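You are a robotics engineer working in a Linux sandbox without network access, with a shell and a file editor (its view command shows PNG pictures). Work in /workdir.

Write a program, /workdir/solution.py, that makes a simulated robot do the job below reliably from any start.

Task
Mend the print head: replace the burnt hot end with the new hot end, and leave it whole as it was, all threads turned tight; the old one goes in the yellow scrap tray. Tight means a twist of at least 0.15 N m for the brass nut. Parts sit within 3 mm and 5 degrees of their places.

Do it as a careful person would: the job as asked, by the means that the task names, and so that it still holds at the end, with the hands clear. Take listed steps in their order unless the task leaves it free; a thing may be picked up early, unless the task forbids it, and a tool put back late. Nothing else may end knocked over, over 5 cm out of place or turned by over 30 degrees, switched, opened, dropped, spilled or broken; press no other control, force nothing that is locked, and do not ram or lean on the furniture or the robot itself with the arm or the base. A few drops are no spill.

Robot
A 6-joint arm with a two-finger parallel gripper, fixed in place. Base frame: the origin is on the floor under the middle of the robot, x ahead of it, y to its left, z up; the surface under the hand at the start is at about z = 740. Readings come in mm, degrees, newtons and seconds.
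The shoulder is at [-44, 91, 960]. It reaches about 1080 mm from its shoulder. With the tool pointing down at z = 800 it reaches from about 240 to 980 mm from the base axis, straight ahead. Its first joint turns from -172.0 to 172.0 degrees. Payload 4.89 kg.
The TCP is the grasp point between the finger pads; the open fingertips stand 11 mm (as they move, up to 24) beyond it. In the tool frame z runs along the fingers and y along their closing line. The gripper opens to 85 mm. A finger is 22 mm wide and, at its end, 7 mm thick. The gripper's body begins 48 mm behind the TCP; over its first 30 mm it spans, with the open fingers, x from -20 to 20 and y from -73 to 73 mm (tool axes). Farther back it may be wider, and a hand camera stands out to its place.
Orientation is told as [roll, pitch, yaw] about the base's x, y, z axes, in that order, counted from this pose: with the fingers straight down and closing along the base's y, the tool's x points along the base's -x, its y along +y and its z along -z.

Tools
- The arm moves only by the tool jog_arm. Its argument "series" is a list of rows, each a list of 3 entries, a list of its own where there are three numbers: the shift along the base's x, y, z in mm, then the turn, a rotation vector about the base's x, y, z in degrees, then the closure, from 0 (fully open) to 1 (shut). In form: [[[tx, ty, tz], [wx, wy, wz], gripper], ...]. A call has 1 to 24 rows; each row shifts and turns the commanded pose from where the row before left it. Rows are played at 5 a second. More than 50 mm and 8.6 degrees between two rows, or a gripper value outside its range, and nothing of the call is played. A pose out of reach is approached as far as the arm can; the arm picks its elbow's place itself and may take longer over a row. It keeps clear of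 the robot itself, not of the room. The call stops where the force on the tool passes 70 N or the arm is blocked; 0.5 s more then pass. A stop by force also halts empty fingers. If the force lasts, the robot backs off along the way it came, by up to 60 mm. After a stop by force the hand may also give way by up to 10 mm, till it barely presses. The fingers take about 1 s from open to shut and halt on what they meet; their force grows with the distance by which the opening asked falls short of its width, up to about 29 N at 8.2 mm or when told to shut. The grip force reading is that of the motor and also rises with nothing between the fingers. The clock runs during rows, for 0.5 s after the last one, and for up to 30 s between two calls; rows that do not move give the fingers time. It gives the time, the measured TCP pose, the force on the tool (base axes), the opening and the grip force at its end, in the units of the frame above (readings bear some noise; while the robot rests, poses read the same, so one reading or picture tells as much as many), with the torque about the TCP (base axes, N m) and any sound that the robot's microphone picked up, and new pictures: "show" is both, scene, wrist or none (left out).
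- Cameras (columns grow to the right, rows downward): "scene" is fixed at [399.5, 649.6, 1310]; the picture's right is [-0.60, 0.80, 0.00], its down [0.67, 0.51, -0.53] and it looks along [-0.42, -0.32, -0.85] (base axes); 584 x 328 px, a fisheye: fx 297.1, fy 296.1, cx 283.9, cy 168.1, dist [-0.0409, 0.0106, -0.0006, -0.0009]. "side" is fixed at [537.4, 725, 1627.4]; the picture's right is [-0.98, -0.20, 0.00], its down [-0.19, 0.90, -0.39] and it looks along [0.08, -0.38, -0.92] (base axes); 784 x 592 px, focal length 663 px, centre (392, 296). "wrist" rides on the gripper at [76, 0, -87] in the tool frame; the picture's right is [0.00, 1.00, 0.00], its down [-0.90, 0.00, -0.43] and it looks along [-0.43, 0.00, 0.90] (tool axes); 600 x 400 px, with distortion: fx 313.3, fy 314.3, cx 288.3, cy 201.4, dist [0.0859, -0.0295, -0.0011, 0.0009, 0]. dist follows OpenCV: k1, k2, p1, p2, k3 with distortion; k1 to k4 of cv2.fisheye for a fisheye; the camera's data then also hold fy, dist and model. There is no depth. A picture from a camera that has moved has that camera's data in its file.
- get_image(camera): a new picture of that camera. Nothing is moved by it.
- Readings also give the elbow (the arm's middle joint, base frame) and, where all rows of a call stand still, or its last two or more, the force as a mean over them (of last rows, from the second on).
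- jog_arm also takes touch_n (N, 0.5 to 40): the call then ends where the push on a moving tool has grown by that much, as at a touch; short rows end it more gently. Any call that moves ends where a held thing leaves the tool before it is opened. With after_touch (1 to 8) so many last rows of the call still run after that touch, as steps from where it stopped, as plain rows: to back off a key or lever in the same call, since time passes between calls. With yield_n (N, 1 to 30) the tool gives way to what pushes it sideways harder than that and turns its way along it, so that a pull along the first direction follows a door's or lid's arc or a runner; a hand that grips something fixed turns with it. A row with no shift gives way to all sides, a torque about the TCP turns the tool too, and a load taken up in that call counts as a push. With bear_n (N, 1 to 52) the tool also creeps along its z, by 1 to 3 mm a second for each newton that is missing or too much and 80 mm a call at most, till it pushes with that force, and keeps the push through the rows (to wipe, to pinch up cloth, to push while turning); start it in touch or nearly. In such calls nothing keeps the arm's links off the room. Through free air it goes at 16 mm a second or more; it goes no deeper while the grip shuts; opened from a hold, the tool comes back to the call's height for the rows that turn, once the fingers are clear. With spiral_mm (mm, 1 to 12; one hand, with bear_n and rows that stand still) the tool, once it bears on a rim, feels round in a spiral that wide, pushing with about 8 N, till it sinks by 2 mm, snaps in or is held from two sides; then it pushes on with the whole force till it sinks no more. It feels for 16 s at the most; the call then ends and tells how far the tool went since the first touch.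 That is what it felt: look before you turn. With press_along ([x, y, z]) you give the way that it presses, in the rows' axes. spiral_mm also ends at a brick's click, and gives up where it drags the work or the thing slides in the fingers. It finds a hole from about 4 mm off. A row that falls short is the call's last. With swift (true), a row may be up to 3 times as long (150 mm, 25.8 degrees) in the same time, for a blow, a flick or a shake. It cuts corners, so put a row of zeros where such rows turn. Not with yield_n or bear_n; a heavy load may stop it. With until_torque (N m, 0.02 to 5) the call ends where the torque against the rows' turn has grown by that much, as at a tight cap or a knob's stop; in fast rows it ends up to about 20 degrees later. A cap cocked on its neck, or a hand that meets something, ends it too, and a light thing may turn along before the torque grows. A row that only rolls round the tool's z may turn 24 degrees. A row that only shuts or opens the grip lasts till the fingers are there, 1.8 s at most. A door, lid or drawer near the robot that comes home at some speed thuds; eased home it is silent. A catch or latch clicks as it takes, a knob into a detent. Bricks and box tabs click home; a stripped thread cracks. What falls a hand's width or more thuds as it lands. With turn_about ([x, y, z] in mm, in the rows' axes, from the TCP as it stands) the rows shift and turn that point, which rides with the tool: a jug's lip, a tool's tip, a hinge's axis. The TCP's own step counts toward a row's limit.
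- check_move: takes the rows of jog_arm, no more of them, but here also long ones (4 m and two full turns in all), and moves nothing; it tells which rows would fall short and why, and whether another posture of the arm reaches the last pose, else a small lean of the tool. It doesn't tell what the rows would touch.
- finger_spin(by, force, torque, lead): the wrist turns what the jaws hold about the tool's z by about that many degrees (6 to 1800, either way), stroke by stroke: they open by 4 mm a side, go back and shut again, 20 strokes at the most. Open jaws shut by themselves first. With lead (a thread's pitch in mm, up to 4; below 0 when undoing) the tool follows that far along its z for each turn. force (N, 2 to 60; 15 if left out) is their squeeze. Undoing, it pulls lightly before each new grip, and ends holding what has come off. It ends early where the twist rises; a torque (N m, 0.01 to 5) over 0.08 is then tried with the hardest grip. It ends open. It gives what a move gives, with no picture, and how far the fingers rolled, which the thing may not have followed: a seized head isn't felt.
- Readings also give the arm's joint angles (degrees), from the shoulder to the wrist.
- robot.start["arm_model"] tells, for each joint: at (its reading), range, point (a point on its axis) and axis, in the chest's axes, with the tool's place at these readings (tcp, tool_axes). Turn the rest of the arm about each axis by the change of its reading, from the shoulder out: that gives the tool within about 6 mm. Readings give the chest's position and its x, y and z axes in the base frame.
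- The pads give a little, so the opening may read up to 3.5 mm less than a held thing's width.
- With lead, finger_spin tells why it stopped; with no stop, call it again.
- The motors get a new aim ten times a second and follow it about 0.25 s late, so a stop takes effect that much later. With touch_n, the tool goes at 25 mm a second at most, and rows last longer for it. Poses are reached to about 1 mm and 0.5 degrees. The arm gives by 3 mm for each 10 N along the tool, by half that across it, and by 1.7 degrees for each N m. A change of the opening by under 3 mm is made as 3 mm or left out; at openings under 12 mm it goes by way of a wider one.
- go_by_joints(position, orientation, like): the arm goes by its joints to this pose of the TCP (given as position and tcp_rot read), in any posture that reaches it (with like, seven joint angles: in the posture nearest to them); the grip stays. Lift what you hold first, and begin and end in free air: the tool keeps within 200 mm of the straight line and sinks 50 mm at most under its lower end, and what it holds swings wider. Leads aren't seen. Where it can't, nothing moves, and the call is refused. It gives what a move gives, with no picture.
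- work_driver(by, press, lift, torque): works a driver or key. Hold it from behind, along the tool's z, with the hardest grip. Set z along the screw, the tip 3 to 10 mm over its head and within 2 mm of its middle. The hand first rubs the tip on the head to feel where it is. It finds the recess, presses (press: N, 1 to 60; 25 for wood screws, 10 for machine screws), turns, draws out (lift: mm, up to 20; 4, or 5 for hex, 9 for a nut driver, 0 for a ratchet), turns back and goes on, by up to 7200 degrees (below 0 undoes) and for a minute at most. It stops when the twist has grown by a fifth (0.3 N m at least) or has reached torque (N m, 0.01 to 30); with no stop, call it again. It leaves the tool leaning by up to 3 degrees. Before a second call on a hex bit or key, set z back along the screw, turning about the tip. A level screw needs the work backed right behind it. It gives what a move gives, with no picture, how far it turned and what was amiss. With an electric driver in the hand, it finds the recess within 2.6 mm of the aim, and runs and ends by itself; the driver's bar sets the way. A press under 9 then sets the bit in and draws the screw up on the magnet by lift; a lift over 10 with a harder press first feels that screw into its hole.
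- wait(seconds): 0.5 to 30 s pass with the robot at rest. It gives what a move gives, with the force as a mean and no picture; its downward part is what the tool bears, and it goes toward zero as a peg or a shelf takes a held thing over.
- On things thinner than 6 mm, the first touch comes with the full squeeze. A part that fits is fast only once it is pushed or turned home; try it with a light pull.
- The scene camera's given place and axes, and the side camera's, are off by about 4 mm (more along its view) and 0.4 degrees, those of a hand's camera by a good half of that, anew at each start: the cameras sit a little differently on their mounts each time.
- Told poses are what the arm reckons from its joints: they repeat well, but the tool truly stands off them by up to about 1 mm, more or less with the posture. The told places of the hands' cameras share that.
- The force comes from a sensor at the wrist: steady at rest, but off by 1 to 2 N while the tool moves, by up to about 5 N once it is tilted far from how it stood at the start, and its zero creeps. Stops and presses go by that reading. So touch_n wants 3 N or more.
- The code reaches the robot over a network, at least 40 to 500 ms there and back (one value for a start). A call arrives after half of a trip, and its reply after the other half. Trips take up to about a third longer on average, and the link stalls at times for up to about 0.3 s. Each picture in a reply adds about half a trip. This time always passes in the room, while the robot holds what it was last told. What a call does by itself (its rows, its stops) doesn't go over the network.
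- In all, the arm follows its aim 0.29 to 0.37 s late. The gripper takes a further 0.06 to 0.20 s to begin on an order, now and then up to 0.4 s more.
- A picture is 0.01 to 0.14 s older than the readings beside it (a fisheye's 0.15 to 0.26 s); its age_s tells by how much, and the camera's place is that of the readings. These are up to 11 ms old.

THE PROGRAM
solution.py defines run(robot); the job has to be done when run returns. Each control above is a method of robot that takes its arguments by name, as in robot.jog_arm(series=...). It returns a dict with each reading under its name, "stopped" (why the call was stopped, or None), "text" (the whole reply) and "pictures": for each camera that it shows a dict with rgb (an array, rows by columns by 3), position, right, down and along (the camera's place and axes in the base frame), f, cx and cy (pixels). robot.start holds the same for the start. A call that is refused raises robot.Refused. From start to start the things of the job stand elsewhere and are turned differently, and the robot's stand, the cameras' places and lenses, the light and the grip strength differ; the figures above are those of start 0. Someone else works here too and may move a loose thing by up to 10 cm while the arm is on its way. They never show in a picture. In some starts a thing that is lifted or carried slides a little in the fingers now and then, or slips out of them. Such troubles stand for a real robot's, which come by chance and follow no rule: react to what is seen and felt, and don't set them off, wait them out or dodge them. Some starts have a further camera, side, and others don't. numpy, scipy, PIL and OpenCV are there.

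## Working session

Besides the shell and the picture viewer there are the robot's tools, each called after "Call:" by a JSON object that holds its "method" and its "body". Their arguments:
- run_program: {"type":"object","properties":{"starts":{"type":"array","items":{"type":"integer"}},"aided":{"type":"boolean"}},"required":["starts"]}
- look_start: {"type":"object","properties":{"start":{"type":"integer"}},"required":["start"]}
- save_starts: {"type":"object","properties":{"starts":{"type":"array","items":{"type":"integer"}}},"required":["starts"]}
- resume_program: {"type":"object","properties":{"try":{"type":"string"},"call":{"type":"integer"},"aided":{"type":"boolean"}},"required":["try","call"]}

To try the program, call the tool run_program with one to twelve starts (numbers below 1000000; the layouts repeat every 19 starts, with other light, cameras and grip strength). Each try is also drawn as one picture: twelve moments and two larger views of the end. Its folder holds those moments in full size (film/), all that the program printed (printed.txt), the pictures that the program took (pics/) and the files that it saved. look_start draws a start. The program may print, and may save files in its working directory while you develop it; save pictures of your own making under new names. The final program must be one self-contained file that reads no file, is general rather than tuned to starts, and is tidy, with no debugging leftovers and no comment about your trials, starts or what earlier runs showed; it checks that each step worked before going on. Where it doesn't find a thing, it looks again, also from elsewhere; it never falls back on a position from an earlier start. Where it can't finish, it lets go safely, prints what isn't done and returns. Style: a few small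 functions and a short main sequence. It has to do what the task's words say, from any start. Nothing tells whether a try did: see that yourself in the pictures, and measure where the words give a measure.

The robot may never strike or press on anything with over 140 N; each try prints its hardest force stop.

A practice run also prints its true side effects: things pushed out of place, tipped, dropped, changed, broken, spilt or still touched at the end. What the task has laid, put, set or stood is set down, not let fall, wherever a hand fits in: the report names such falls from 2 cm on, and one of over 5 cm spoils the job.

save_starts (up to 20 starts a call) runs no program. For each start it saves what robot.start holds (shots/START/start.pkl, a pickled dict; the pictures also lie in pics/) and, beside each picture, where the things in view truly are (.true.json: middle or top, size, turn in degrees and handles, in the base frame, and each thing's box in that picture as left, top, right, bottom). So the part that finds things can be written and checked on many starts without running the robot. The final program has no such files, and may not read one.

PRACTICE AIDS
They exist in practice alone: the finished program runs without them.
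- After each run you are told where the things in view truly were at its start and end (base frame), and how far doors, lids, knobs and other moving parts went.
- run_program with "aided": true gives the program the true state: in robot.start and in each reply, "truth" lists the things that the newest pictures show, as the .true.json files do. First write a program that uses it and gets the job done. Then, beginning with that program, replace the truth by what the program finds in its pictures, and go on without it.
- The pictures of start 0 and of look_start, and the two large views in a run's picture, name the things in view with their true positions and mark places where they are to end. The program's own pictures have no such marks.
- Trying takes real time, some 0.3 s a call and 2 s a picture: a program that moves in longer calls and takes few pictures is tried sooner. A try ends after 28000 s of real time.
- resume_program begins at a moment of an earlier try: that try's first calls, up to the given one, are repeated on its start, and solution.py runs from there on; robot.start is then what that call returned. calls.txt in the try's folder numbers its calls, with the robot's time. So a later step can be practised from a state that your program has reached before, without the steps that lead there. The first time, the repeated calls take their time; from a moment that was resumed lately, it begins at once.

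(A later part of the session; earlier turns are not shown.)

```bash
cd /workdir; cat dev/src/a_shapes.py
```

```text
"""Replace the burnt hot end of a print head with the new one.

The wrist camera finds every part by fitting a solid model to the picture's edges; the fingers
move each part with guarded approaches, and each step is checked before the next begins.
Lengths are in mm, angles in degrees, poses are 4 x 4 matrices in the base frame.
"""
from dataclasses import dataclass
from functools import lru_cache
from itertools import chain, islice, product
from operator import itemgetter

import cv2
import numpy as np
from scipy.ndimage import gaussian_filter, map_coordinates
from scipy.optimize import least_squares
from scipy.spatial import ConvexHull
from scipy.spatial.transform import Rotation


class Failure(Exception):
    """The job cannot go on."""


# ---------------------------------------------------------------- poses

def placed(turn, position=(0, 0, 0)):
    matrix = np.eye(4)
    matrix[:3, :3], matrix[:3, 3] = turn, position
    return matrix


def pose(position=(0, 0, 0), yaw=0.0, pitch=0.0, roll=0.0):
    return placed(Rotation.from_euler("xyz", [roll, pitch, yaw], degrees=True).as_matrix(), position)


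def rotation(vectors):
    return Rotation.from_rotvec(vectors, degrees=True).as_matrix()


def aligning(first, second):
    """A turn that brings one direction onto another."""
    return placed(Rotation.align_vectors([second], [first])[0].as_matrix())


DOWN = pose(pitch=180)
inverse = np.linalg.inv


def nudge(step):
    """A small move, given as three shifts and three turns."""
    return pose(step[:3], step[5], step[4], step[3])


def raised(matrix, height):
    return pose((0, 0, height)) @ matrix


def at_height(matrix, z):
    return raised(matrix, z - matrix[2, 3])


def apply(matrix, points):
    return np.asarray(points, float) @ matrix[:3, :3].T + matrix[:3, 3]


def unit(vectors):
    return vectors / (np.linalg.norm(vectors, axis=-1, keepdims=True) + 1e-9)


def heading(matrix):
    return np.degrees(np.arctan2(-matrix[0, 1], matrix[1, 1]))


def wrapped(angle, period=360):
    return (angle + period / 2) % period - period / 2


def turn_between(start, end):
    return Rotation.from_matrix(end[:3, :3] @ start[:3, :3].T).as_rotvec(degrees=True)


def angle_between(start, end):
    return np.linalg.norm(turn_between(start, end))


def gap(first, second, axes=3):
    return np.linalg.norm((first - second)[:axes, 3])


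def slant(direction, upright=(0, 0, 1)):
    return np.degrees(np.arccos(np.clip(direction @ np.transpose(upright), -1, 1)))


def grid(*ranges):
    return np.stack(np.meshgrid(*ranges), -1)


# ---------------------------------------------------------------- models of the things

COLOURS = {
    "wood": (205, 170, 120), "finger": (58, 54, 49), "grey": (84, 85, 86), "black": (26, 25, 25),
    "red": (135, 38, 41), "steel": (150, 147, 141), "dark": (52, 49, 47), "brass": (155, 118, 42),
    "bore": (47, 33, 16), "blue": (58, 100, 162), "fins": (115, 113, 108), "burnt": (46, 37, 31),
    "white": (215, 212, 202), "yellow": (220, 170, 20),
}
WOOD, FINGER = 0, 1
BLACK_LEVEL = 20.0
PAINTS = np.array(list(COLOURS.values())) + BLACK_LEVEL
OPPONENTS = np.array([[0.2, 0.2, 0.2], [1, -1, 0], [0.5, 0.5, -1]]).T
TONES = np.log(PAINTS) @ OPPONENTS


def post(x, y, radius, zs, sides=16):
    return [(x + radius * np.cos(a), y + radius * np.sin(a), z)
            for a in np.arange(sides) * 2 * np.pi / sides for z in zs]


def rod(xs, radius, z=0.0):
    return [(x, y, z + h) for y, h, x in post(0, 0, radius, xs)]


def box(xs, ys, zs, corner=0.0):
    if not corner:
        return [(x, y, z) for x in xs for y in ys for z in zs]
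    return [point for x in (xs[0] + corner, xs[1] - corner) for y in (ys[0] + corner, ys[1] - corner)
            for point in post(x, y, corner, zs, 12)]


class Shape:
    """A rigid thing made of convex solids, each given as its colour and its corners."""

    def __init__(self, *solids):
        self.colours = np.array([list(COLOURS).index(colour) for colour, _ in solids])
        self.corners = np.vstack([corners for _, corners in solids])
        self.spans = np.cumsum([len(corners) for _, corners in solids])[:-1]
        self.centre = (self.corners.min(0) + self.corners.max(0)) / 2
        self.radius = np.linalg.norm(self.corners - self.centre, axis=1).max()
        self.planes, self.triangles, edges = [], [], []
        for colour, (_, corners) in zip(self.colours, solids):
            hull = ConvexHull(corners)
            self.planes.append(np.unique(hull.equations.round(5), axis=0).astype(np.float32))
            self.triangles.extend(hull.points[hull.simplices])
            for (i, k), j in np.ndenumerate(hull.neighbors):
                if i < j and hull.equations[i, :3] @ hull.equations[j, :3] < 0.9999:
                    edges.append((hull.points[np.delete(hull.simplices[i], k)], hull.equations[[i, j]], colour))
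        self.ends, self.faces, self.edge_colours = (np.array(column) for column in zip(*edges))

    def skin(self, spacing):
        """Points spread over the solids' faces."""
        shares = np.random.default_rng(0).dirichlet([0.6] * 3, 200)
        points = np.vstack([self.corners, *(shares @ np.array(self.triangles))])
        return points[np.unique((points / spacing).round() @ [1, 1e3, 1e6], return_index=True)[1]]

    def distance(self, points):
        """About how far points lie outside; below zero within."""
        return np.min([(points @ planes[:, :3].T + planes[:, 3]).max(-1) for planes in self.planes], axis=0)

    def outline(self, eye, spacing):
        """Points on the solids' contours as seen from eye, with their outward directions and colours."""
        facing = self.faces @ np.append(eye, 1) > 0
        edges = np.flatnonzero(facing[:, 0] != facing[:, 1])
        along = self.ends[edges, 1] - self.ends[edges, 0]
        lengths = np.linalg.norm(along, axis=1)
        marks = np.arange(spacing / 2, lengths.sum() - 1e-6, spacing)
        which = np.searchsorted(lengths.cumsum(), marks)
        edges, along = edges[which], along[which]
        points = self.ends[edges, 1] - unit(along) * (lengths.cumsum()[which] - marks)[:, None]
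        outward = unit(np.cross(along, points - eye))
        outward *= np.sign((outward * self.faces[edges, :, :3].sum(1)).sum(1))[:, None]
        return points, outward, self.edge_colours[edges]


def hot_end(block, metal, nozzle):
    return Shape((block, box((16.8, 26.8), (-7.7, 7.7), (-10.3, 10.3))), (nozzle, rod([28], 3.4) + rod([33.6], 0.7)),
                 (metal, rod((-13, 13.2), 11.2)), (metal, rod((-16.3, -13), 8)), (metal, rod((-22.6, -16.3), 6.3)),
                 (metal, rod((-26.4, -22.6), 8)))


def tray(colour, height):
    rim, foot = box((-65, 65), (-57.5, 57.5), [height], 12), box((-62, 62), (-54.5, 54.5), [0], 12)
    walls = [[point for point in rim + foot if side * point[axis] > limit]
             for axis, limit in ((0, 58), (1, 51)) for side in (-1, 1)]
    return Shape(*[(colour, solid) for solid in walls + [foot + box((-62, 62), (-54.5, 54.5), [4], 12)]])


def tip_length(width):
    """How far the fingertips stand beyond the TCP at this opening."""
    return float(np.interp(width, [0, 12, 25, 35, 42, 59, 72, 85], [23.7, 24.1, 23.7, 23, 22, 19.1, 15.5, 10.6]))


@lru_cache
def fingers(width):
    """The gripper at this opening, in the tool frame."""
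    tip, solids = tip_length(width), []
    for side in (-1, 1):
        def across(*offsets):
            return [side * (width / 2 + offset) for offset in offsets]
        solids += [
            box((-11, 11), across(0, 8), (tip - 39, tip)),
            box((-7, 7), across(5, 13), (tip - 9, tip - 6)) + box((-12, 12), across(2, 20), (tip - 58, tip - 44)),
            box((-15, 15), across(10, 36), (tip - 58, tip - 50)) + box((-19, 19), (side * 10, side * 70), (-80, -65))]
    return Shape(*[("finger", solid) for solid in solids])


# The head's origin lies on the table midway between its posts; x points to the nozzle, y to the nut.
HEAD = Shape(
    ("grey", box((-79.6, 55.2), (-72.3, 72.3), (0, 13.1))),
    ("black", box((-76.9, 32.6), (-55.7, 55.7), (27.7, 32.1))),
    ("red", box((-33.5, 29.4), (-51.7, 51.7), (32.1, 36.4))),
    ("steel", box((-75.7, -40.7), (-17.6, 17.6), (32.1, 39.1), 3)),
    ("black", box((-75.2, -41.2), (-17.1, 17.1), (39.1, 53.3), 3)),
    ("steel", box((-75.7, -40.7), (-17.6, 17.6), (53.3, 55.3), 3)),
    *[("dark", post(x, y, 2.3, (55.3, 57.4), 8)) for x in (-71.4, -45.2) for y in (-13.1, 13.1)],
    *[("steel", post(-55.4, y, 3.8, (32.1, 34.9), 8)) for y in (-40.4, 40.4)],
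    ("white", rod((-40.7, -29.7), 2.1, 47)),
    *[("red", box(xs, (side * inner, side * 14.7), (36.4, top)))
      for side in (-1, 1) for xs, inner, top in (((-12, 12), 11.5, 45.3), ((-22, -17), 6.5, 50))],
    *[("red", post(0, y, 6.9, (36.4, 66.6))) for y in (-43.1, 43.1)],
    ("steel", post(0, -43.1, 2.8, (66.6, 75.9), 8)),
    ("steel", post(0, 43.1, 2.8, (66.6, 80.2), 8)))
SHROUD = Shape(
    ("dark", box((-21, 21), (-21, 21), (20.2, 33))),
    ("dark", box((-10.9, 10.9), (-54.1, 54.1), (28.3, 33))),
    *[("dark", box((-12.8, 12.8), (side * 18.3, side * 21), (0, 20.2))) for side in (-1, 1)])
NUT = Shape(("brass", post(0, 0, 12.4, (4.2, 14), 20)), ("brass", post(0, 0, 7, (0, 4.2))),
            ("bore", post(0, 0, 3.2, (-0.05, 14.05), 12)))
NEW = hot_end("blue", "fins", "brass")
BURNT = hot_end("burnt", "burnt", "burnt")
SCRAP_TRAY = tray("yellow", 25)
SPARES_TRAY = tray("white", 12)
LEAFLET = Shape(("white", box((-3, 0), (-210, 210), [0]) + box((-153, -150), (-210, 210), [265])))
# What stands behind the fingers, in the tool frame: the palm, the camera, a box opposite it and the wrist.
HAND = Shape(("finger", box((-20, 20), (-38, 38), (-78, -48))), ("finger", box((52, 100), (-25, 25), (-125, -72))),
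             ("finger", box((-64, 0), (-25, 25), (-135, -85))), ("finger", post(0, 0, 42, (-200, -82)))).skin(8)
```

```bash
cd /workdir; cat dev/src/b_vision.py
```

```text
# ---------------------------------------------------------------- seeing

SHADOW = np.array([0.3, 0, 0])   # the tone that a shadow takes away
PATCH = 112


def cast(eye, rays, scene):
    """Depth (in ray lengths) and colour of what each ray meets first in a list of (shape, pose)."""
    depth, colour = np.full(len(rays), np.inf), np.full(len(rays), WOOD)
    for shape, place in scene:
        start = apply(inverse(place), eye).astype(np.float32)
        ways = (rays @ place[:3, :3]).astype(np.float32)
        near = np.flatnonzero(np.linalg.norm(np.cross(unit(ways), shape.centre - start), axis=1) < shape.radius)
        ways = ways[near].T
        for planes, paint in zip(shape.planes, shape.colours) if len(near) else ():
            slope = planes[:, :3] @ ways
            slope[slope == 0] = 1e-9
            reach = -(planes[:, :3] @ start + planes[:, 3])[:, None] / slope
            enter = np.where(slope < 0, reach, 0).max(0)
            hit = (enter < np.where(slope > 0, reach, np.inf).min(0)) & (enter < depth[near]) & (enter > 0)
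            depth[near[hit]], colour[near[hit]] = enter[hit], paint
    return depth, colour


def from_above(points, scene):
    """Height and colour of the uppermost thing over each point of an (x, y) grid."""
    flat = points.reshape(-1, 2)
    eye = np.append(flat.mean(0), 9000)
    depth, colour = cast(eye, np.column_stack([flat, np.zeros(len(flat))]) - eye, scene)
    return 9000 * (1 - depth.reshape(points.shape[:2])), colour.reshape(points.shape[:2])


def clearance(points, scene, table):
    """How far points lie from the table and from the things on it."""
    distances = [shape.distance(apply(inverse(place), points)) for shape, place in scene]
    return np.min([points[..., 2] - table, *distances], axis=0)


def widened(image, reach):
    return cv2.dilate(np.float32(image), cv2.getStructuringElement(cv2.MORPH_ELLIPSE, (2 * int(reach) + 1,) * 2))


def nearest_cells(places, image):
    """Rows and columns of the image's cells next to these (x, y) places."""
    index = np.clip(places.round(), 0, np.array(image.shape[1::-1]) - 1).astype(int)
    return index[..., 1], index[..., 0]


def likeness(tones, colour):
    """How much pixels look like a colour, from 0 to 1."""
    tolerance = np.append(0.24, 0.1 + 0.22 * np.abs(TONES[colour, 1:]))
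    return np.exp(-0.5 * (((tones - TONES[colour]) / tolerance) ** 2).sum(-1)).astype(np.float32)


def white_balance(rgb):
    """Gains that give the table, which fills most of a picture from high up, its model colour."""
    pixels = rgb[:len(rgb) * 3 // 5].reshape(-1, 3) + BLACK_LEVEL
    woody = likeness(np.log(pixels) @ OPPONENTS, WOOD)
    return PAINTS[WOOD] / np.median(pixels[woody > 0.3 * np.percentile(woody, 90)], 0)


class View:
    """A picture of the wrist camera with its geometry."""

    def __init__(self, picture, tool, width, mount, gains):
        self.image = ((cv2.GaussianBlur(picture["rgb"].astype(np.float32), (0, 0), 0.7) + BLACK_LEVEL)
                      * np.float32(gains))
        self.lens = np.array([[picture["f"], 0, picture["cx"]], [0, picture["fy"], picture["cy"]], [0, 0, 1]])
        self.dist = np.array(picture["dist"], float)
        self.camera = np.eye(4)
        self.camera[:3] = np.transpose([picture[key] for key in ("right", "down", "along", "position")])
        self.camera = self.camera @ mount
        self.tool = tool
        self.hand = (fingers(round(width)), tool)

    @property
    def eye(self):
        return self.camera[:3, 3]

    def project(self, points):
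        local = apply(inverse(self.camera), points)
        x, y = np.moveaxis(np.clip(local[..., :2] / np.maximum(local[..., 2:], 1), -1.2, 1.2), -1, 0)
        k1, k2, p1, p2, k3 = self.dist
        rr = x * x + y * y
        gain = 1 + rr * (k1 + rr * (k2 + rr * k3))
        bent = np.stack([x * gain + 2 * p1 * x * y + p2 * (rr + 2 * x * x),
                         y * gain + 2 * p2 * x * y + p1 * (rr + 2 * y * y)], -1)
        return bent * self.lens.diagonal()[:2] + self.lens[:2, 2]

    def rays(self, pixels):
        flat = cv2.undistortPoints(np.reshape(pixels, (-1, 1, 2)).astype(float), self.lens, self.dist)[:, 0]
        return np.column_stack([flat, np.ones(len(flat))]) @ self.camera[:3, :3].T

    def inside(self, pixels):
        return ((pixels >= 2) & (pixels < np.array(self.image.shape[1::-1]) - 3)).all(-1)

    def sample(self, pixels):
        return cv2.remap(self.image, pixels.astype(np.float32), None, cv2.INTER_LINEAR,
                         borderMode=cv2.BORDER_REPLICATE)

    def flatten(self, points, z):
        """The picture's tones at a grid of (x, y) points on a level plane, and which of them are in sight."""
        points = np.dstack([points, np.full(points.shape[:2], z)])
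        pixels = self.project(points)
        seen = self.inside(pixels)
        seen[seen] = cast(self.eye, points[seen] - self.eye, [self.hand])[1] != FINGER
        return np.log(self.sample(pixels)) @ OPPONENTS, seen


def edges_of(view, shape, place, scene, reach):
    """A shape's visible contour: points, normals in the picture, and the offsets and strengths of edges nearby."""
    eye = apply(inverse(place), view.eye)
    pixel = np.linalg.norm(eye) / view.lens[0, 0]
    points, outward, colour = shape.outline(eye, 3 * pixel)
    inner, outer = (apply(place, points + side * 1.5 * pixel * outward) for side in (-1, 1))
    depth, seen = cast(view.eye, np.vstack([inner, outer]) - view.eye, [(shape, place), view.hand] + scene)
    (depth_in, depth_out), (seen_in, seen_out) = np.split(depth, 2), np.split(seen, 2)
    step = 2 * (PAINTS[seen_out] - PAINTS[seen_in]) / (PAINTS[seen_out] + PAINTS[seen_in]) @ OPPONENTS
    contrast = np.linalg.norm(step, axis=1)
    centre = view.project(apply(place, points))
    keep = ((seen_in == colour) & (depth_in > 0.95) & (depth_out > 0.995) & (seen_out != FINGER)
            & (contrast > 0.3) & view.inside(centre))
    if keep.sum() < 12:
        return None
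    normal = unit(view.project(outer) - view.project(inner))[keep]
    offsets = np.arange(-reach - 1.5, reach + 1.6, 0.5)
    line = view.sample(centre[keep, None] + offsets[:, None] * normal[:, None])
    change = (line[:, 4:] - line[:, :-4]) / line.mean(1, keepdims=True) @ OPPONENTS
    rise = (change * unit(step[keep])[:, None]).sum(-1) / contrast[keep, None]
    before, here, after = rise[:, :-2], rise[:, 1:-1], rise[:, 2:]
    peak = (here > before) & (here >= after) & (here > 0)
    spots = offsets[3:-3] + 0.25 * peak * (before - after) / np.minimum(before + after - 2 * here, -1e-6)
    return points[keep], normal, spots, peak * np.minimum(2 * here, 1) ** 2


def slopes_of(view, place, points, normals):
    """How far contour points move across the contour for each small move of the thing, then of the camera."""
    moves = [nudge(step) for step in 0.01 * np.eye(6)]
    places = [place @ move for move in moves] + [view.camera @ inverse(view.camera @ move) @ place for move in moves]
    start = view.project(apply(place, points))
    return np.transpose([((view.project(apply(moved, points)) - start) * normals).sum(1) / 0.01 for moved in places])


def align(slopes, spots, strengths, spread, so_far, reach):
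    """The step in the unknowns that brings contour points onto edges, and the share of points that find one."""
    step = np.zeros(len(spread))
    for blur in np.geomspace(reach / 2, 0.7, 12):
        votes = strengths * np.exp(-0.5 * ((spots - (slopes @ step)[:, None]) / blur) ** 2)
        support = votes.sum(1) / (votes.sum(1) + 0.1)
        aims = (votes * spots).sum(1) / (votes.sum(1) + 1e-9)
        weighted = slopes.T * support / (2 * blur) ** 2
        step = np.linalg.solve(weighted @ slopes + np.diag(spread ** -2.0), weighted @ aims - so_far / spread ** 2)
    return step, support.mean()


def spread_in(place, spread):
    """How far a pose may be off along and about its own axes, given that for the axes in which it is told."""
    return (np.reshape(spread, (2, 3)) @ np.abs(place[:3, :3])).ravel()


def fit(views, shape, place, scene, spread, reaches=(12, 6, 3)):
    """Refine a pose on the edges; spread tells how far each of its six values may be off.

    With six more values the camera's place on its mount is refined too.
    Returns the pose, the support that it has in the edges and the correction of the mount.
    """
    spread = np.maximum(np.append(spread, np.zeros(12 - len(spread))), 1e-3)
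    total, mount, support = np.zeros(12), np.eye(4), 0.0
    for reach in reaches:
        found = [(view, edges_of(view, shape, place, scene, reach)) for view in views]
        found = [(slopes_of(view, place, *edges[:2]), *edges[2:]) for view, edges in found if edges]
        if not found:
            return place, 0.0, mount
        step, support = align(*(np.vstack(column) for column in zip(*found)), spread, total, reach)
        total, place, mount = total + step, place @ nudge(step[:6]), mount @ nudge(step[6:])
        for view in views:
            view.camera = view.camera @ nudge(step[6:])
    return place, support, mount


def colour_match(view, shape, place, scene):
    """How well the picture shows the shape's main colours where they should be, from 0 to 1."""
    corners = view.project(apply(place, shape.corners))
    pixels = grid(*np.linspace(corners.min(0), corners.max(0), 36).T).reshape(-1, 2)
    rays = view.rays(pixels)
    depth, colour = cast(view.eye, rays, [(shape, place)])
    seen = (depth < cast(view.eye, rays, [view.hand] + scene)[0]) & view.inside(pixels)
    if seen.sum() < 0.3 * np.isfinite(depth).sum() + 1:
        return 0.0
    tones = np.log(view.sample(pixels[None]))[0] @ OPPONENTS
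    return min(likeness(tones[seen & (colour == c)], c).mean() for c in main_colours(colour[seen]))


def judge(views, shape, guess, scene, spread, reaches=(12, 6, 3)):
    """The shape's pose near the guess, and how well the pictures bear it out."""
    place, support, _ = fit(views, shape, guess, scene, spread, reaches)
    return place, support * np.mean([colour_match(view, shape, place, scene) for view in views])


def main_colours(colours):
    return [c for c in np.unique(colours) if c != WOOD and (colours == c).sum() > 0.1 * (colours != WOOD).sum()]


def correlate(image, pattern, yaw):
    """How well a square pattern, turned by yaw, fits the image at each pixel."""
    turn = cv2.getRotationMatrix2D((len(pattern) // 2,) * 2, -float(yaw), 1)
    return cv2.filter2D(np.float32(image), -1, cv2.warpAffine(np.float32(pattern), turn, pattern.shape),
                        borderType=cv2.BORDER_CONSTANT)


def candidates(view, shape, rest, period, count=3):
    """Scores and poses at which the picture resembles the shape, lying like rest but for its place and heading."""
    corners = apply(rest, shape.corners)
    cell = (view.eye[2] - corners[:, 2].mean()) / 130
    ahead = view.camera[:3, 2]
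    points = grid(*[np.arange(-170, 171) * cell] * 2) + (view.eye - ahead * 130 * cell / ahead[2])[:2]
    half = int(np.linalg.norm(corners[:, :2], axis=1).max() / cell) + 5
    patch = grid(*[np.arange(-half, half + 1) * cell] * 2)
    heights, plan = from_above(patch, [(shape, rest)])
    ring = (cv2.dilate(np.uint8(plan != WOOD), np.ones((9, 9))) > 0) & (plan == WOOD)
    yaws, colours = np.arange(0, period, 12), main_colours(plan)
    scores = np.ones((len(yaws), *points.shape[:2]), np.float32)
    for colour in colours:
        tones, seen = view.flatten(points, np.median(heights[plan == colour]))
        alike = likeness(tones, colour) * seen
        pattern = (plan == colour) / (plan == colour).sum() - 0.7 * ring / ring.sum()
        scores *= np.maximum([correlate(alike, pattern, yaw) for yaw in yaws], 0.01)
    for _ in range(count):
        k, row, column = best = np.unravel_index(scores.argmax(), scores.shape)
        yield scores[best] ** (1 / len(colours)), pose((*points[row, column], 0), yaws[k]) @ rest
        near = np.linalg.norm(points - points[row, column], axis=-1) < half * cell * 0.6
        scores[np.abs(wrapped(yaws - yaws[k], period)) < 40] *= ~near


class Evidence:
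    """For each colour of a shape, where a picture shows it (up to 1) rather than the known scene (down to -1)."""

    def __init__(self, view, shape, scene, table):
        self.view, size = view, view.image.shape[1::-1]
        pixels = grid(*[np.arange(0.5, length, 2) for length in size])
        rays = view.rays(pixels)
        depth, expected = cast(view.eye, rays, [view.hand] + scene)
        self.heights, expected = (
            cv2.resize(np.float32(layer).reshape(pixels.shape[:2]), size, interpolation=cv2.INTER_NEAREST)
            for layer in (np.where(expected == WOOD, table, view.eye[2] + rays[:, 2] * depth), expected))
        tones = np.log(view.image) @ OPPONENTS
        con = np.max([np.maximum(likeness(tones, colour), 0.7 * likeness(tones + SHADOW, colour))
                      * widened(expected == colour, 3) for colour in np.unique(expected).astype(int)], axis=0)
        pros = {colour: likeness(tones, colour) for colour in shape.colours}
        in_sight = 1 - widened(expected == FINGER, 8)
        self.images = {colour: (pro - con) / (pro + con + 0.04) * in_sight for colour, pro in pros.items()}

    def at(self, points, colour):
        """The evidence that this colour fills the points; none where they are out of sight."""
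        pixels = self.view.project(points)
        index = nearest_cells(pixels, self.heights)
        return self.images[colour][index] * (points[..., 2] > self.heights[index]) * self.view.inside(pixels)

    def focus(self, middle, reach):
        """Keep a small patch round a point, without what may hide that point."""
        scale = PATCH / 2 / reach * np.linalg.norm(self.view.eye - middle) / self.view.lens[0, 0]
        self.zoom = np.column_stack([scale * np.eye(2), PATCH / 2 - scale * self.view.project(middle)])
        least = np.where(widened(self.heights, 2) < middle[2], -1, 0).astype(np.float32)
        self.patches = {colour: cv2.warpAffine(np.maximum(image, least), self.zoom, (PATCH, PATCH))
                        for colour, image in self.images.items()}

    def covered(self, shape, corners):
        """The evidence under the shape's silhouette, for each of many sets of its corners."""
        pixels = (8 * (self.view.project(corners) @ self.zoom[:, :2] + self.zoom[:, 2])).round().astype(np.int32)
        solids, sums = np.split(pixels, shape.spans, axis=1), np.zeros(len(corners))
        for (colour, patch), i in product(self.patches.items(), range(len(corners))):
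            mask = np.zeros((PATCH, PATCH), np.float32)
            for k in np.flatnonzero(shape.colours == colour):
                cv2.fillConvexPoly(mask, cv2.convexHull(solids[k][i]), 1, shift=3)
            sums[i] += np.vdot(mask, patch)
        return sums


def evolve(score, turns, centres, strides):
    """The best pose that random trials find, starting from many and dropping the poor ones as the steps shrink."""
    chance, scores = np.random.default_rng(0), score(turns, centres)
    for count, rounds, step in ((120, 12, 1.0), (40, 40, 0.6), (16, 70, 0.3), (6, 80, 0.12)):
        best = np.argsort(-scores)[:count]
        turns, centres, scores = turns[best], centres[best], scores[best]
        for _ in range(rounds):
            steps = chance.normal(0, step, (count, 6)) * (chance.random((count, 6)) < 0.6) * strides
            new_turns, new_centres = rotation(steps[:, 3:]) @ turns, centres + steps[:, :3]
            new_scores = score(new_turns, new_centres)
            won = new_scores > scores
            turns[won], centres[won], scores[won] = new_turns[won], new_centres[won], new_scores[won]
    return placed(turns[scores.argmax()], centres[scores.argmax()])


def search(views, shape, spot, scene, table):
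    """Poses near a spot, flat and then askew, at which a shape fills the silhouettes in several pictures."""
    voxel, reach, chance = 2 + shape.radius / 30, shape.radius + 25, np.random.default_rng(0)
    corner = np.append(spot[:2, 3] - reach, table - 2 * voxel)
    points = grid(*[np.arange(low, high, voxel) for low, high in zip(corner, spot[:3, 3] + reach)]).swapaxes(0, 1)
    room = clearance(points, scene, table)
    clues = [Evidence(view, shape, scene, table) for view in views]
    volume = np.mean([clue.at(points, shape.colours[0]) for clue in clues], axis=0)
    odds = np.maximum(gaussian_filter(np.where(room > 0, volume, -0.5), 1.5).ravel(), 1e-3) ** 6
    middles = chance.choice(points.reshape(-1, 3), 1200, p=odds / odds.sum())
    middle = np.median(middles, 0)
    for clue in clues:
        clue.focus(middle, 1.5 * shape.radius + 10)
    pivot = shape.corners[:shape.spans[0]].mean(0)
    corners, skin = shape.corners - pivot, shape.skin(shape.radius / 5) - pivot

    def score(turns, centres):
        backs = turns.swapaxes(1, 2)
        index = (skin @ backs + centres[:, None] - corner) / voxel
        hover = np.abs(map_coordinates(room, index.T, order=1, mode="nearest").min(0))
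        covered = sum(clue.covered(shape, corners @ backs + centres[:, None]) for clue in clues)
        return covered - np.abs(covered) * 0.02 * np.clip(hover - 0.7, 0, 10)

    for tilt in (0, 1):
        angles = chance.uniform(0, 4, (len(middles), 3))
        angles[:, :2] = angles[:, :2] if tilt else angles[:, :2].round()
        turns = Rotation.from_euler("xyz", 90 * angles, degrees=True).as_matrix()
        strides = np.array([1.5 + shape.radius / 15] * 3 + [14 * tilt, 14 * tilt, 14])
        guess = evolve(score, turns, (middles + middle) / 2, strides) @ pose(-pivot)
        spread = spread_in(guess, [2, 2, 1, 3 * tilt, 3 * tilt, 3])
        yield max((judge(views, shape, guess @ pose(yaw=end), scene, spread, (8, 4, 3)) for end in (0, 180)),
                  key=itemgetter(1))
```

```bash
cd /workdir; cat dev/src/c_arm.py dev/src/d_bench.py
```

```text
# ---------------------------------------------------------------- moving

FULL_WIDTH = 85.0
WAIST = np.array([60.0, 0.0])   # the first joint's axis
LINK_RADIUS = 80.0
LINK_GIRTH = LINK_RADIUS * unit(np.array([(0, 0, -1)] + post(0, 0, 1, (-2, -0.7, 0), 12)))   # its lower half
STILL = [(np.zeros(3), np.zeros(3))] * 2


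def bearing(matrix):
    x, y = matrix[:2, 3] - WAIST
    return np.degrees(np.arctan2(y, x))


def within_reach(matrix):
    """An upright pose of the tool, drawn towards the robot if the arm would have to stretch for it."""
    matrix, out = matrix.copy(), matrix[:2, 3] - WAIST
    reach = np.hypot(100 + np.sqrt(760 ** 2 - (matrix[2, 3] - 718) ** 2), 130)
    matrix[:2, 3] = WAIST + unit(out) * min(np.linalg.norm(out), reach)
    return matrix


class Arm:
    """Straight moves of the tool, the fingers' opening and the arm's geometry."""

    def __init__(self, robot):
        self.robot, self.reading = robot, robot.start
        model = robot.start["arm_model"]
        self.real = np.ptp(model["range"], axis=1) > 0
        self.limits, self.axes = np.array(model["range"])[self.real], np.array(model["axis"])[self.real]
        self.pivots = np.array(model["point"])[self.real] + robot.start["chest position"]
        self.first_joints, self.first_tool = self.joints, self.tool
        self.opening, self.blocks = self.width, 0

    @property
    def tool(self):
        roll, pitch, yaw = self.reading["tcp_rot"]
        return pose(self.reading["position"], yaw, pitch, roll) @ DOWN

    @property
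    def joints(self):
        return np.array(self.reading["joint angles"])[self.real]

    @property
    def width(self):
        return self.reading["width"]

    @property
    def stop(self):
        """Why the last move ended early, if it did."""
        return self.reading["stopped"] or ""

    def skeleton(self, joints):
        """The joints' places and the tool's pose at these joint angles."""
        turns = rotation(self.axes * (joints - self.first_joints)[:, None])
        moved, places = np.eye(4), []
        for pivot, turn in zip(self.pivots, turns):
            places.append(apply(moved, pivot))
            moved = moved @ placed(turn, pivot - turn @ pivot)
        return np.array(places), moved @ self.first_tool

    def posture(self, target):
        """The joint angles that come nearest to a pose of the tool."""
        swing, guess = bearing(target) - bearing(self.first_tool), self.first_joints.copy()
        guess[[0, -1]] += swing, swing - heading(target) + heading(self.first_tool)
        joints = least_squares(lambda angles: ((self.skeleton(angles)[1] - target)[:3] * [200, 200, 200, 1]).ravel(),
                               guess, method="lm", max_nfev=150).x
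        return np.append(joints[:-1], wrapped(joints[-1]))

    def reaches(self, target):
        joints = self.posture(target)
        spare = np.minimum(joints - self.limits[:, 0], self.limits[:, 1] - joints)
        return gap(self.skeleton(joints)[1], target) < 1 and spare.min() > 3

    def spine(self, target):
        """Twelve points along each of the arm's links, from the shoulder on, at a pose of the tool."""
        places = self.skeleton(self.posture(target))[0]
        return np.vstack([np.linspace(start, end, 12) for start, end in zip(places[1:], places[2:])])

    def underside(self, target, skip=12):
        """Points on the underside of the arm's links at a pose of the tool, from that far along them on."""
        return (self.spine(target)[skip:-4, None] + LINK_GIRTH).reshape(-1, 3)

    def way(self, target, step):
        """Poses from here to the target, turning the way that keeps the last joint in its range."""
        start, change = self.tool, self.posture(target) - self.joints
        yaw = change[0] - change[-1]
        yaw += wrapped(heading(target) - heading(start) - yaw)
        first, last = (turn_between(pose(yaw=heading(end)) @ DOWN, end) for end in (start, target))
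        count = int(max(gap(start, target) / step, (abs(yaw) + np.linalg.norm(last - first)) / 8)) + 2
        return [placed(rotation(first + share * (last - first)), (start + share * (target - start))[:3, 3])
                @ pose(yaw=heading(start) + share * yaw) @ DOWN for share in np.linspace(0, 1, count)]

    def jog(self, steps, **options):
        """Play (shift, turn) steps; tells whether all of them ran."""
        closure = float(np.clip(1 - self.opening / FULL_WIDTH, 0, 1))
        for first in range(0, len(steps), 24):
            rows = [[shift.tolist(), turn.tolist(), closure] for shift, turn in steps[first:first + 24]]
            self.reading = self.robot.jog_arm(series=rows, **options)
            if "blocked" in self.stop:
                self.blocks += 1
                if self.blocks == 4:
                    raise Failure("the arm keeps meeting something")
            if self.stop:
                return False
        return True

    def follow(self, poses, step, **options):
        steps = []
        for start, end in zip([self.tool] + poses, poses):
            count = int(gap(start, end) / step) + 1
            steps += [((end - start)[:3, 3] / count, turn_between(start, end) / count)] * count
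        return self.jog(steps, **options)

    def move(self, target, step=25.0, **options):
        return self.follow(self.way(target, step)[1:], step, **options)

    def settle(self, target):
        """Move to a pose nearby and take out what is left of the error; tells whether the tool is there."""
        for _ in range(3):
            if gap(self.tool, target) < 0.7 and angle_between(self.tool, target) < 0.7:
                break
            if not self.move(target, step=15):
                return False
        return gap(self.tool, target) < 2

    def feel(self, target, step=3.0):
        """Move gently towards the target; tells how far short of it the move ended."""
        way = unit((target - self.tool)[:3, 3])
        self.move(target, step, touch_n=4)
        return (target - self.tool)[:3, 3] @ way

    def set_width(self, width):
        self.opening = width
        self.jog(STILL)

    def spin(self, by, **options):
        """Turn the nut between the fingers; tells why that stopped, if it did."""
        self.reading = self.robot.finger_spin(by=by, force=20, lead=float(np.sign(by)), **options)
        self.opening = self.width
        return self.stop


# ---------------------------------------------------------------- the things on the table

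TABLE_GUESS = 740.0
CELL = 2.0
PLAN = grid(np.arange(-200, 1100, CELL), np.arange(-600, 1100, CELL))   # the cells of the height maps
TALLEST = 275.0    # the height taken for what is neither bare table nor a known thing
MARGIN = 10.0      # the room kept round hand and part on their way
SURVEY_BEARINGS = (35, 48, 60, 22, 10, -15, 85, -40)
SURVEY_RADIUS, SURVEY_HEIGHT = 640.0, 410.0
LEVEL = np.array([15, 15, 0, 0, 0, 10])   # how far a thing that lies flat may be off where it is expected
X, Y, Z = np.eye(3)
SPOKES = [np.array(spoke) for spoke in post(0, 0, 1, [0], 24)]


@dataclass(eq=False)
class Thing:
    name: str
    shape: Shape
    period: int                  # the turn about its own z after which it looks the same
    place: np.ndarray = None     # where it was last seen
    lost: bool = False           # whether it may have left that place


@dataclass(eq=False)
class Part(Thing):
    seat: np.ndarray = None      # its pose in the head's frame when it is fitted
    grip: np.ndarray = None      # the tool's pose in its frame for fitting it
    width: float = 0.0           # its width in that grip
    holds: list = None           # all the ways to pinch it: point, closing line and width
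    upright: list = None         # its directions that point up when it is ready for that grip
    halfway: list = None         # and those that point up when it is a quarter turn from that
    on_head: np.ndarray = None   # its pose in the head's frame while it is there

    def facing(self, place, yaw):
        """Of the poses in which the part looks as at place, the one whose heading is nearest to yaw."""
        if self.period == 360 and place[2, 2] < 0:
            place = place @ pose(roll=180)
        return place @ pose(yaw=self.period * round(wrapped(yaw - heading(place)) / self.period))


def parts():
    nut = Part("brass nut", NUT, 6, seat=pose((0, 43.1, 72)), grip=pose((0, 0, 27), 90) @ DOWN, width=25,
               holds=[((0, 0, 7.5), spoke, 25) for spoke in SPOKES[:12]] + [((0, 0, 7), Z, 14)],
               upright=[Z], halfway=SPOKES)
    shroud = Part("fan shroud", SHROUD, 180, seat=pose((0, 0, 39)), grip=pose((0, 0, 45), 90) @ DOWN, width=42,
                  holds=[((0, 0, 26), X, 42), ((0, 0, 10), Y, 42), ((15, 0, 26), Y, 42), ((-15, 0, 26), Y, 42),
                         ((0, 36, 30), X, 22), ((0, -36, 30), X, 22)], upright=[Z], halfway=[X, -X])
    around = [np.roll(spoke, 1) for spoke in SPOKES]
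    fins = [((x, 0, 0), line, width) for line in around[:12] for x, width in ((0, 22), (-25, 16))]
    old = Part("burnt hot end", BURNT, 360, seat=pose((0, 0, 47)), grip=pose((26.5, 0, 16.5)) @ DOWN, width=16,
               holds=fins, upright=around, halfway=[])
    new = Part("new hot end", NEW, 360, seat=pose((0, 0, 47)), grip=pose((0, 0, 19.7)) @ DOWN, width=22,
               holds=fins + [((3.6, 0, 0), X, 60)], upright=[Z, -Z], halfway=[Y, -Y])
    for part in (nut, shroud, old):
        part.on_head = part.seat
    return nut, shroud, old, new


def cells(points):
    """Rows and columns of the height maps under these points."""
    return nearest_cells((points[..., :2] - PLAN[0, 0]) / CELL, PLAN)


def window(centre, reach):
    return tuple(slice(first, last + 1) for first, last in cells(centre[:2] + np.array([[-reach], [reach]])))


def headroom(relief, points):
    return (points[:, 2] - relief[cells(points)]).min()


@lru_cache
def finger_points(width):
    return fingers(round(width)).skin(4)


def hand_points(width):
    return np.vstack([finger_points(round(width)), HAND])


class Bench:
    """What is known about the things on the table, and the ways to look for them and to get past them."""

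    def __init__(self, robot):
        self.arm = Arm(robot)
        self.table, self.mount, self.gains = TABLE_GUESS, np.eye(4), None
        self.bare = np.zeros(PLAN.shape[:2], bool)
        self.head, self.leaflet = Thing("print head", HEAD, 360), Thing("leaflet", LEAFLET, 360)
        self.scrap, self.spares = Thing("scrap tray", SCRAP_TRAY, 180), Thing("spares tray", SPARES_TRAY, 180)
        self.bases = self.head, self.scrap, self.spares
        self.parts = self.nut, self.shroud, self.old, self.new = parts()
        self.held, self.in_hand, self.held_width, self.makeshift = None, None, 0.0, False

    def scene(self, *without):
        """Shapes and poses of the things whose places are known."""
        for part in self.parts:
            if part is self.held:
                part.place = self.arm.tool @ self.in_hand
            elif part.on_head is not None and self.head.place is not None:
                part.place = self.head.place @ part.on_head
        return [(thing.shape, thing.place) for thing in (*self.bases, *self.parts, self.leaflet)
                if thing.place is not None and not thing.lost and thing not in without]

    def tops(self, *without):
        """A height map of the table and the known things."""
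        heights = np.full(self.bare.shape, self.table, np.float32)
        for shape, place in self.scene(*without):
            area = window(apply(place, shape.centre), shape.radius + CELL)
            heights[area] = np.maximum(heights[area], from_above(PLAN[area], [(shape, place)])[0])
        return heights

    def explored(self, tops):
        """The cells that hold bare table, a known thing or something small."""
        return cv2.morphologyEx(np.uint8(self.bare | (tops > self.table + 1)), cv2.MORPH_CLOSE, np.ones((33, 33))) > 0

    def relief(self, without=None, margin=0.0):
        """A height map of all that may be in the way; the rest rises steeply from the edge of what is explored."""
        tops = self.tops(without)
        beyond = cv2.distanceTransform(np.uint8(~self.explored(tops)), cv2.DIST_L2, 5)
        return widened(np.maximum(tops, self.table + TALLEST * np.minimum(beyond / (100 / CELL), 1)), margin / CELL)

    def free_spots(self):
        """Bare, roomy spots on the table near the head, the best first; after a makeshift grasp chance has a say."""
        tops = self.tops(self.held, self.leaflet)
        explored = self.explored(tops)
        room, inland = (CELL * cv2.distanceTransform(np.uint8(area), cv2.DIST_L2, 5)
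                        for area in (explored & (tops < self.table + 1), explored))
        room[np.linalg.norm(PLAN - WAIST, axis=-1) > 850] = 0
        away = np.linalg.norm(PLAN - self.head.place[:2, 3], axis=-1)
        merit = np.minimum(room, 90) + 0.3 * np.minimum(inland, 200) - 0.2 * away
        merit += self.makeshift * PLAN @ np.random.uniform(-0.12, 0.12, 2)
        for _ in range(15):
            best = np.unravel_index(np.where(room > 60, merit, -np.inf).argmax(), room.shape)
            if room[best] > 60:
                yield pose((*PLAN[best], self.table))
                room[window(PLAN[best], 50)] = 0

    def clear(self, tool, width, relief, least=0.0):
        """Whether the arm can take a pose with the hand that far over the relief and its links clear of things."""
        return (headroom(relief, apply(tool, hand_points(width))) >= least
                and self.arm.reaches(tool) and headroom(relief, self.arm.underside(tool)) > 0
                and clearance(self.arm.spine(tool)[:12], self.scene(), self.table).min() > LINK_RADIUS)

    def travel(self, target):
        """Go to a pose, or as low over it as keeps wrist, hand and part clear of everything."""
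        relief = np.maximum(self.relief(self.held, MARGIN), self.table + 25) + MARGIN
        body = hand_points(self.arm.width)
        if self.held:
            body = np.vstack([body, apply(self.in_hand, self.held.shape.skin(4))])
        way = self.arm.way(target, 15)
        lowest = np.array([tool[2, 3] - min(0, headroom(relief, apply(tool, body)),
                                            headroom(relief, self.arm.underside(tool, skip=16))) for tool in way])
        order = np.arange(len(way))
        heights = (lowest - 15 * np.abs(order - order[:, None])).max(1)
        self.arm.follow([*map(at_height, way, heights), at_height(target, lowest[-1])], 22)

    def look(self):
        picture = self.arm.robot.get_image(camera="wrist")["pictures"]["wrist"]
        if self.gains is None:
            self.gains = white_balance(picture["rgb"])
        return View(picture, self.arm.tool, self.arm.width, self.mount, self.gains)

    def look_from(self, target):
        """A picture from a pose, or from over it if that is too tight; it adds to what is known to be bare table."""
        relief = self.relief(self.held, MARGIN)
        for lift in range(0, 240, 30):
            station = within_reach(raised(target, lift))
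            if self.clear(station, self.arm.width, relief, MARGIN) or station[2, 3] > self.table + TALLEST + 50:
                break
        if station[2, 3] > self.arm.tool[2, 3] + 5:
            self.travel(within_reach(at_height(self.arm.tool, station[2, 3])))
        self.travel(station)
        view = self.look()
        area = window(view.eye, 1.3 * (view.eye[2] - self.table))
        tones, seen = view.flatten(PLAN[area], self.table)
        woody = seen & (np.abs(tones - TONES[WOOD] + (0.1, 0, 0)) < (0.5, 0.09, 0.16)).all(-1)
        self.bare[area] |= cv2.morphologyEx(np.uint8(woody), cv2.MORPH_OPEN, np.ones((7, 7))) > 0
        return view

    def look_at(self, place, height, yaw, back=0.0):
        """A picture of a place with the tool at this height over the table and this far short of it."""
        return self.look_from(pose((*place[:2, 3], self.table + height), yaw) @ pose((-back, 0, 0)) @ DOWN)

    def overviews(self, place=None):
        """Pictures from high up: of a place from three sides, then of the whole table."""
        for turn in (0, 120, -120) if place is not None else ():
            yield self.look_at(place, 260, bearing(place) + turn, 40)
        for angle in SURVEY_BEARINGS:
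            yield self.look_from(pose(yaw=angle) @ pose((SURVEY_RADIUS, 0, self.table + SURVEY_HEIGHT)) @ DOWN)

    def detect(self, thing, view, height=0.0, sides=()):
        """Search a whole picture for a thing that lies flat, that high over the table; tells whether it is there.

        A doubtful find gets a closer look from each of the sides.
        """
        riders = [part for part in self.parts if thing is self.head and part.on_head is not None]
        scene, finds = self.scene(thing, *riders), [(None, 0)]
        for score, guess in candidates(view, thing.shape, pose((0, 0, self.table + height)), thing.period):
            if score > 0.18:
                on_top = [(part.shape, guess @ part.on_head) for part in riders]
                finds.append(judge([view], thing.shape, guess, scene + on_top, LEVEL))
        place, quality = max(finds, key=itemgetter(1))
        if quality > 0.2:
            thing.place = place
        elif quality > 0.06 and sides:
            return self.detect(thing, self.look_at(place, 260, bearing(place) + sides[0], 40), height, sides[1:])
        return quality > 0.2

    def track(self, thing, view, spread=LEVEL):
        """Refresh the pose of a thing that should be where it was; tells whether it is."""
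        scene = self.scene(thing)
        place, quality = judge([view], thing.shape, thing.place, scene, spread)
        there = gap(place, thing.place) < np.interp(quality, [0.08, 0.1, 0.25, 0.4], [0, 2.5, 3, 8])
        if there:
            thing.place = place
        return there

    def find(self, *wanted):
        """Look for the head or the trays, first where they were last seen."""
        for view in self.overviews(wanted[0].place):
            wanted = [thing for thing in wanted if not self.detect(thing, view, sides=(0, 120))]
            if not wanted:
                return
        raise Failure(f"the {wanted[0].name} was not found")

    def find_leaflet(self):
        """Find the board that leans between the head and the robot, if there is one, by its foot on the table."""
        outwards = bearing(self.head.place)
        view = self.look_at(self.head.place, SURVEY_HEIGHT, outwards, 200)
        x, y = grid(*[np.arange(-130, 131) * CELL] * 2).transpose(2, 0, 1)
        pattern = (abs(x) < 25) * (abs(y) < 255) * np.where((x < 0) & (abs(y) < 220), -1, 1)
        yaws = outwards + np.arange(-45, 46, 3)
        scores = np.array([correlate(self.bare, pattern, yaw) for yaw in yaws])
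        k, row, column = np.unravel_index(scores.argmax(), scores.shape)
        guess = pose((*PLAN[row, column], self.table), yaws[k])
        place, support, _ = fit([view], LEAFLET, guess, self.scene(), 2 * LEVEL, (24, 12, 6, 3))
        self.leaflet.place = place if support > 0.4 else None

    def hints(self, part, view):
        """Spots at which a picture shows something of the part's colours that the known things do not explain."""
        tops, area = self.tops(part, self.leaflet), window(view.eye, 1.3 * (view.eye[2] - self.table))
        points = np.dstack([PLAN[area], tops[area] + 8])
        clues = Evidence(view, part.shape, self.scene(part), self.table).at(points, part.shape.colours[0])
        clues = gaussian_filter(np.maximum(clues, 0) * self.explored(tops)[area], (5 + part.shape.radius / 5) / CELL)
        for _ in range(2):
            best = np.unravel_index(clues.argmax(), clues.shape)
            if clues[best] > 0.15:
                near = np.linalg.norm(PLAN[area] - PLAN[area][best], axis=-1) < part.shape.radius + 20
                clues[near] = 0
                yield pose((*PLAN[area][best], tops[area][near].max()))

    def locate(self, part):
        """Find a part in whatever way it lies."""
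        self.scene()
        part.lost, part.on_head = True, None
        self.arm.move(raised(self.arm.tool, 40))
        self.arm.set_width(FULL_WIDTH)
        for looks, overview in enumerate(self.overviews(part.place)):
            for base in self.bases:
                self.track(base, overview) or self.detect(base, overview)
            for spot in self.hints(part, overview):
                height = spot[2, 3] - self.table + part.shape.radius + 45
                views = [self.look_at(spot, height, bearing(spot) + turn, 25) for turn in (135, 45, -45, -135)]
                for base, view in product(self.bases, views):
                    self.track(base, view)
                flat, askew = search(views, part.shape, spot, self.scene(part), self.table)
                fitted = judge(views, part.shape, self.head.place @ part.seat, self.scene(part), np.ones(6), (4, 3))
                place, quality = max(fitted, flat, key=itemgetter(1))
                if askew[1] > 1.25 * quality:
                    place, quality = askew
                if quality > max(0.12 - 0.02 * looks, 0.08):
                    part.place, part.lost = part.facing(place, heading(part.place)), False
                    return self.note_if_fitted(part)
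        raise Failure(f"the {part.name} was not found")

    def note_if_fitted(self, part):
        """Count a part to the head if it sits in its place; the nut may stand higher on its stud."""
        place = inverse(self.head.place) @ part.facing(part.place, heading(self.head.place))
        seat = raised(part.seat, np.clip(place[2, 3] - part.seat[2, 3], 0, 9) if part is self.nut else 0)
        if gap(place, seat) < 2.5 and angle_between(place, seat) < (12 if part.period != 180 else 4):
            part.on_head = seat
```

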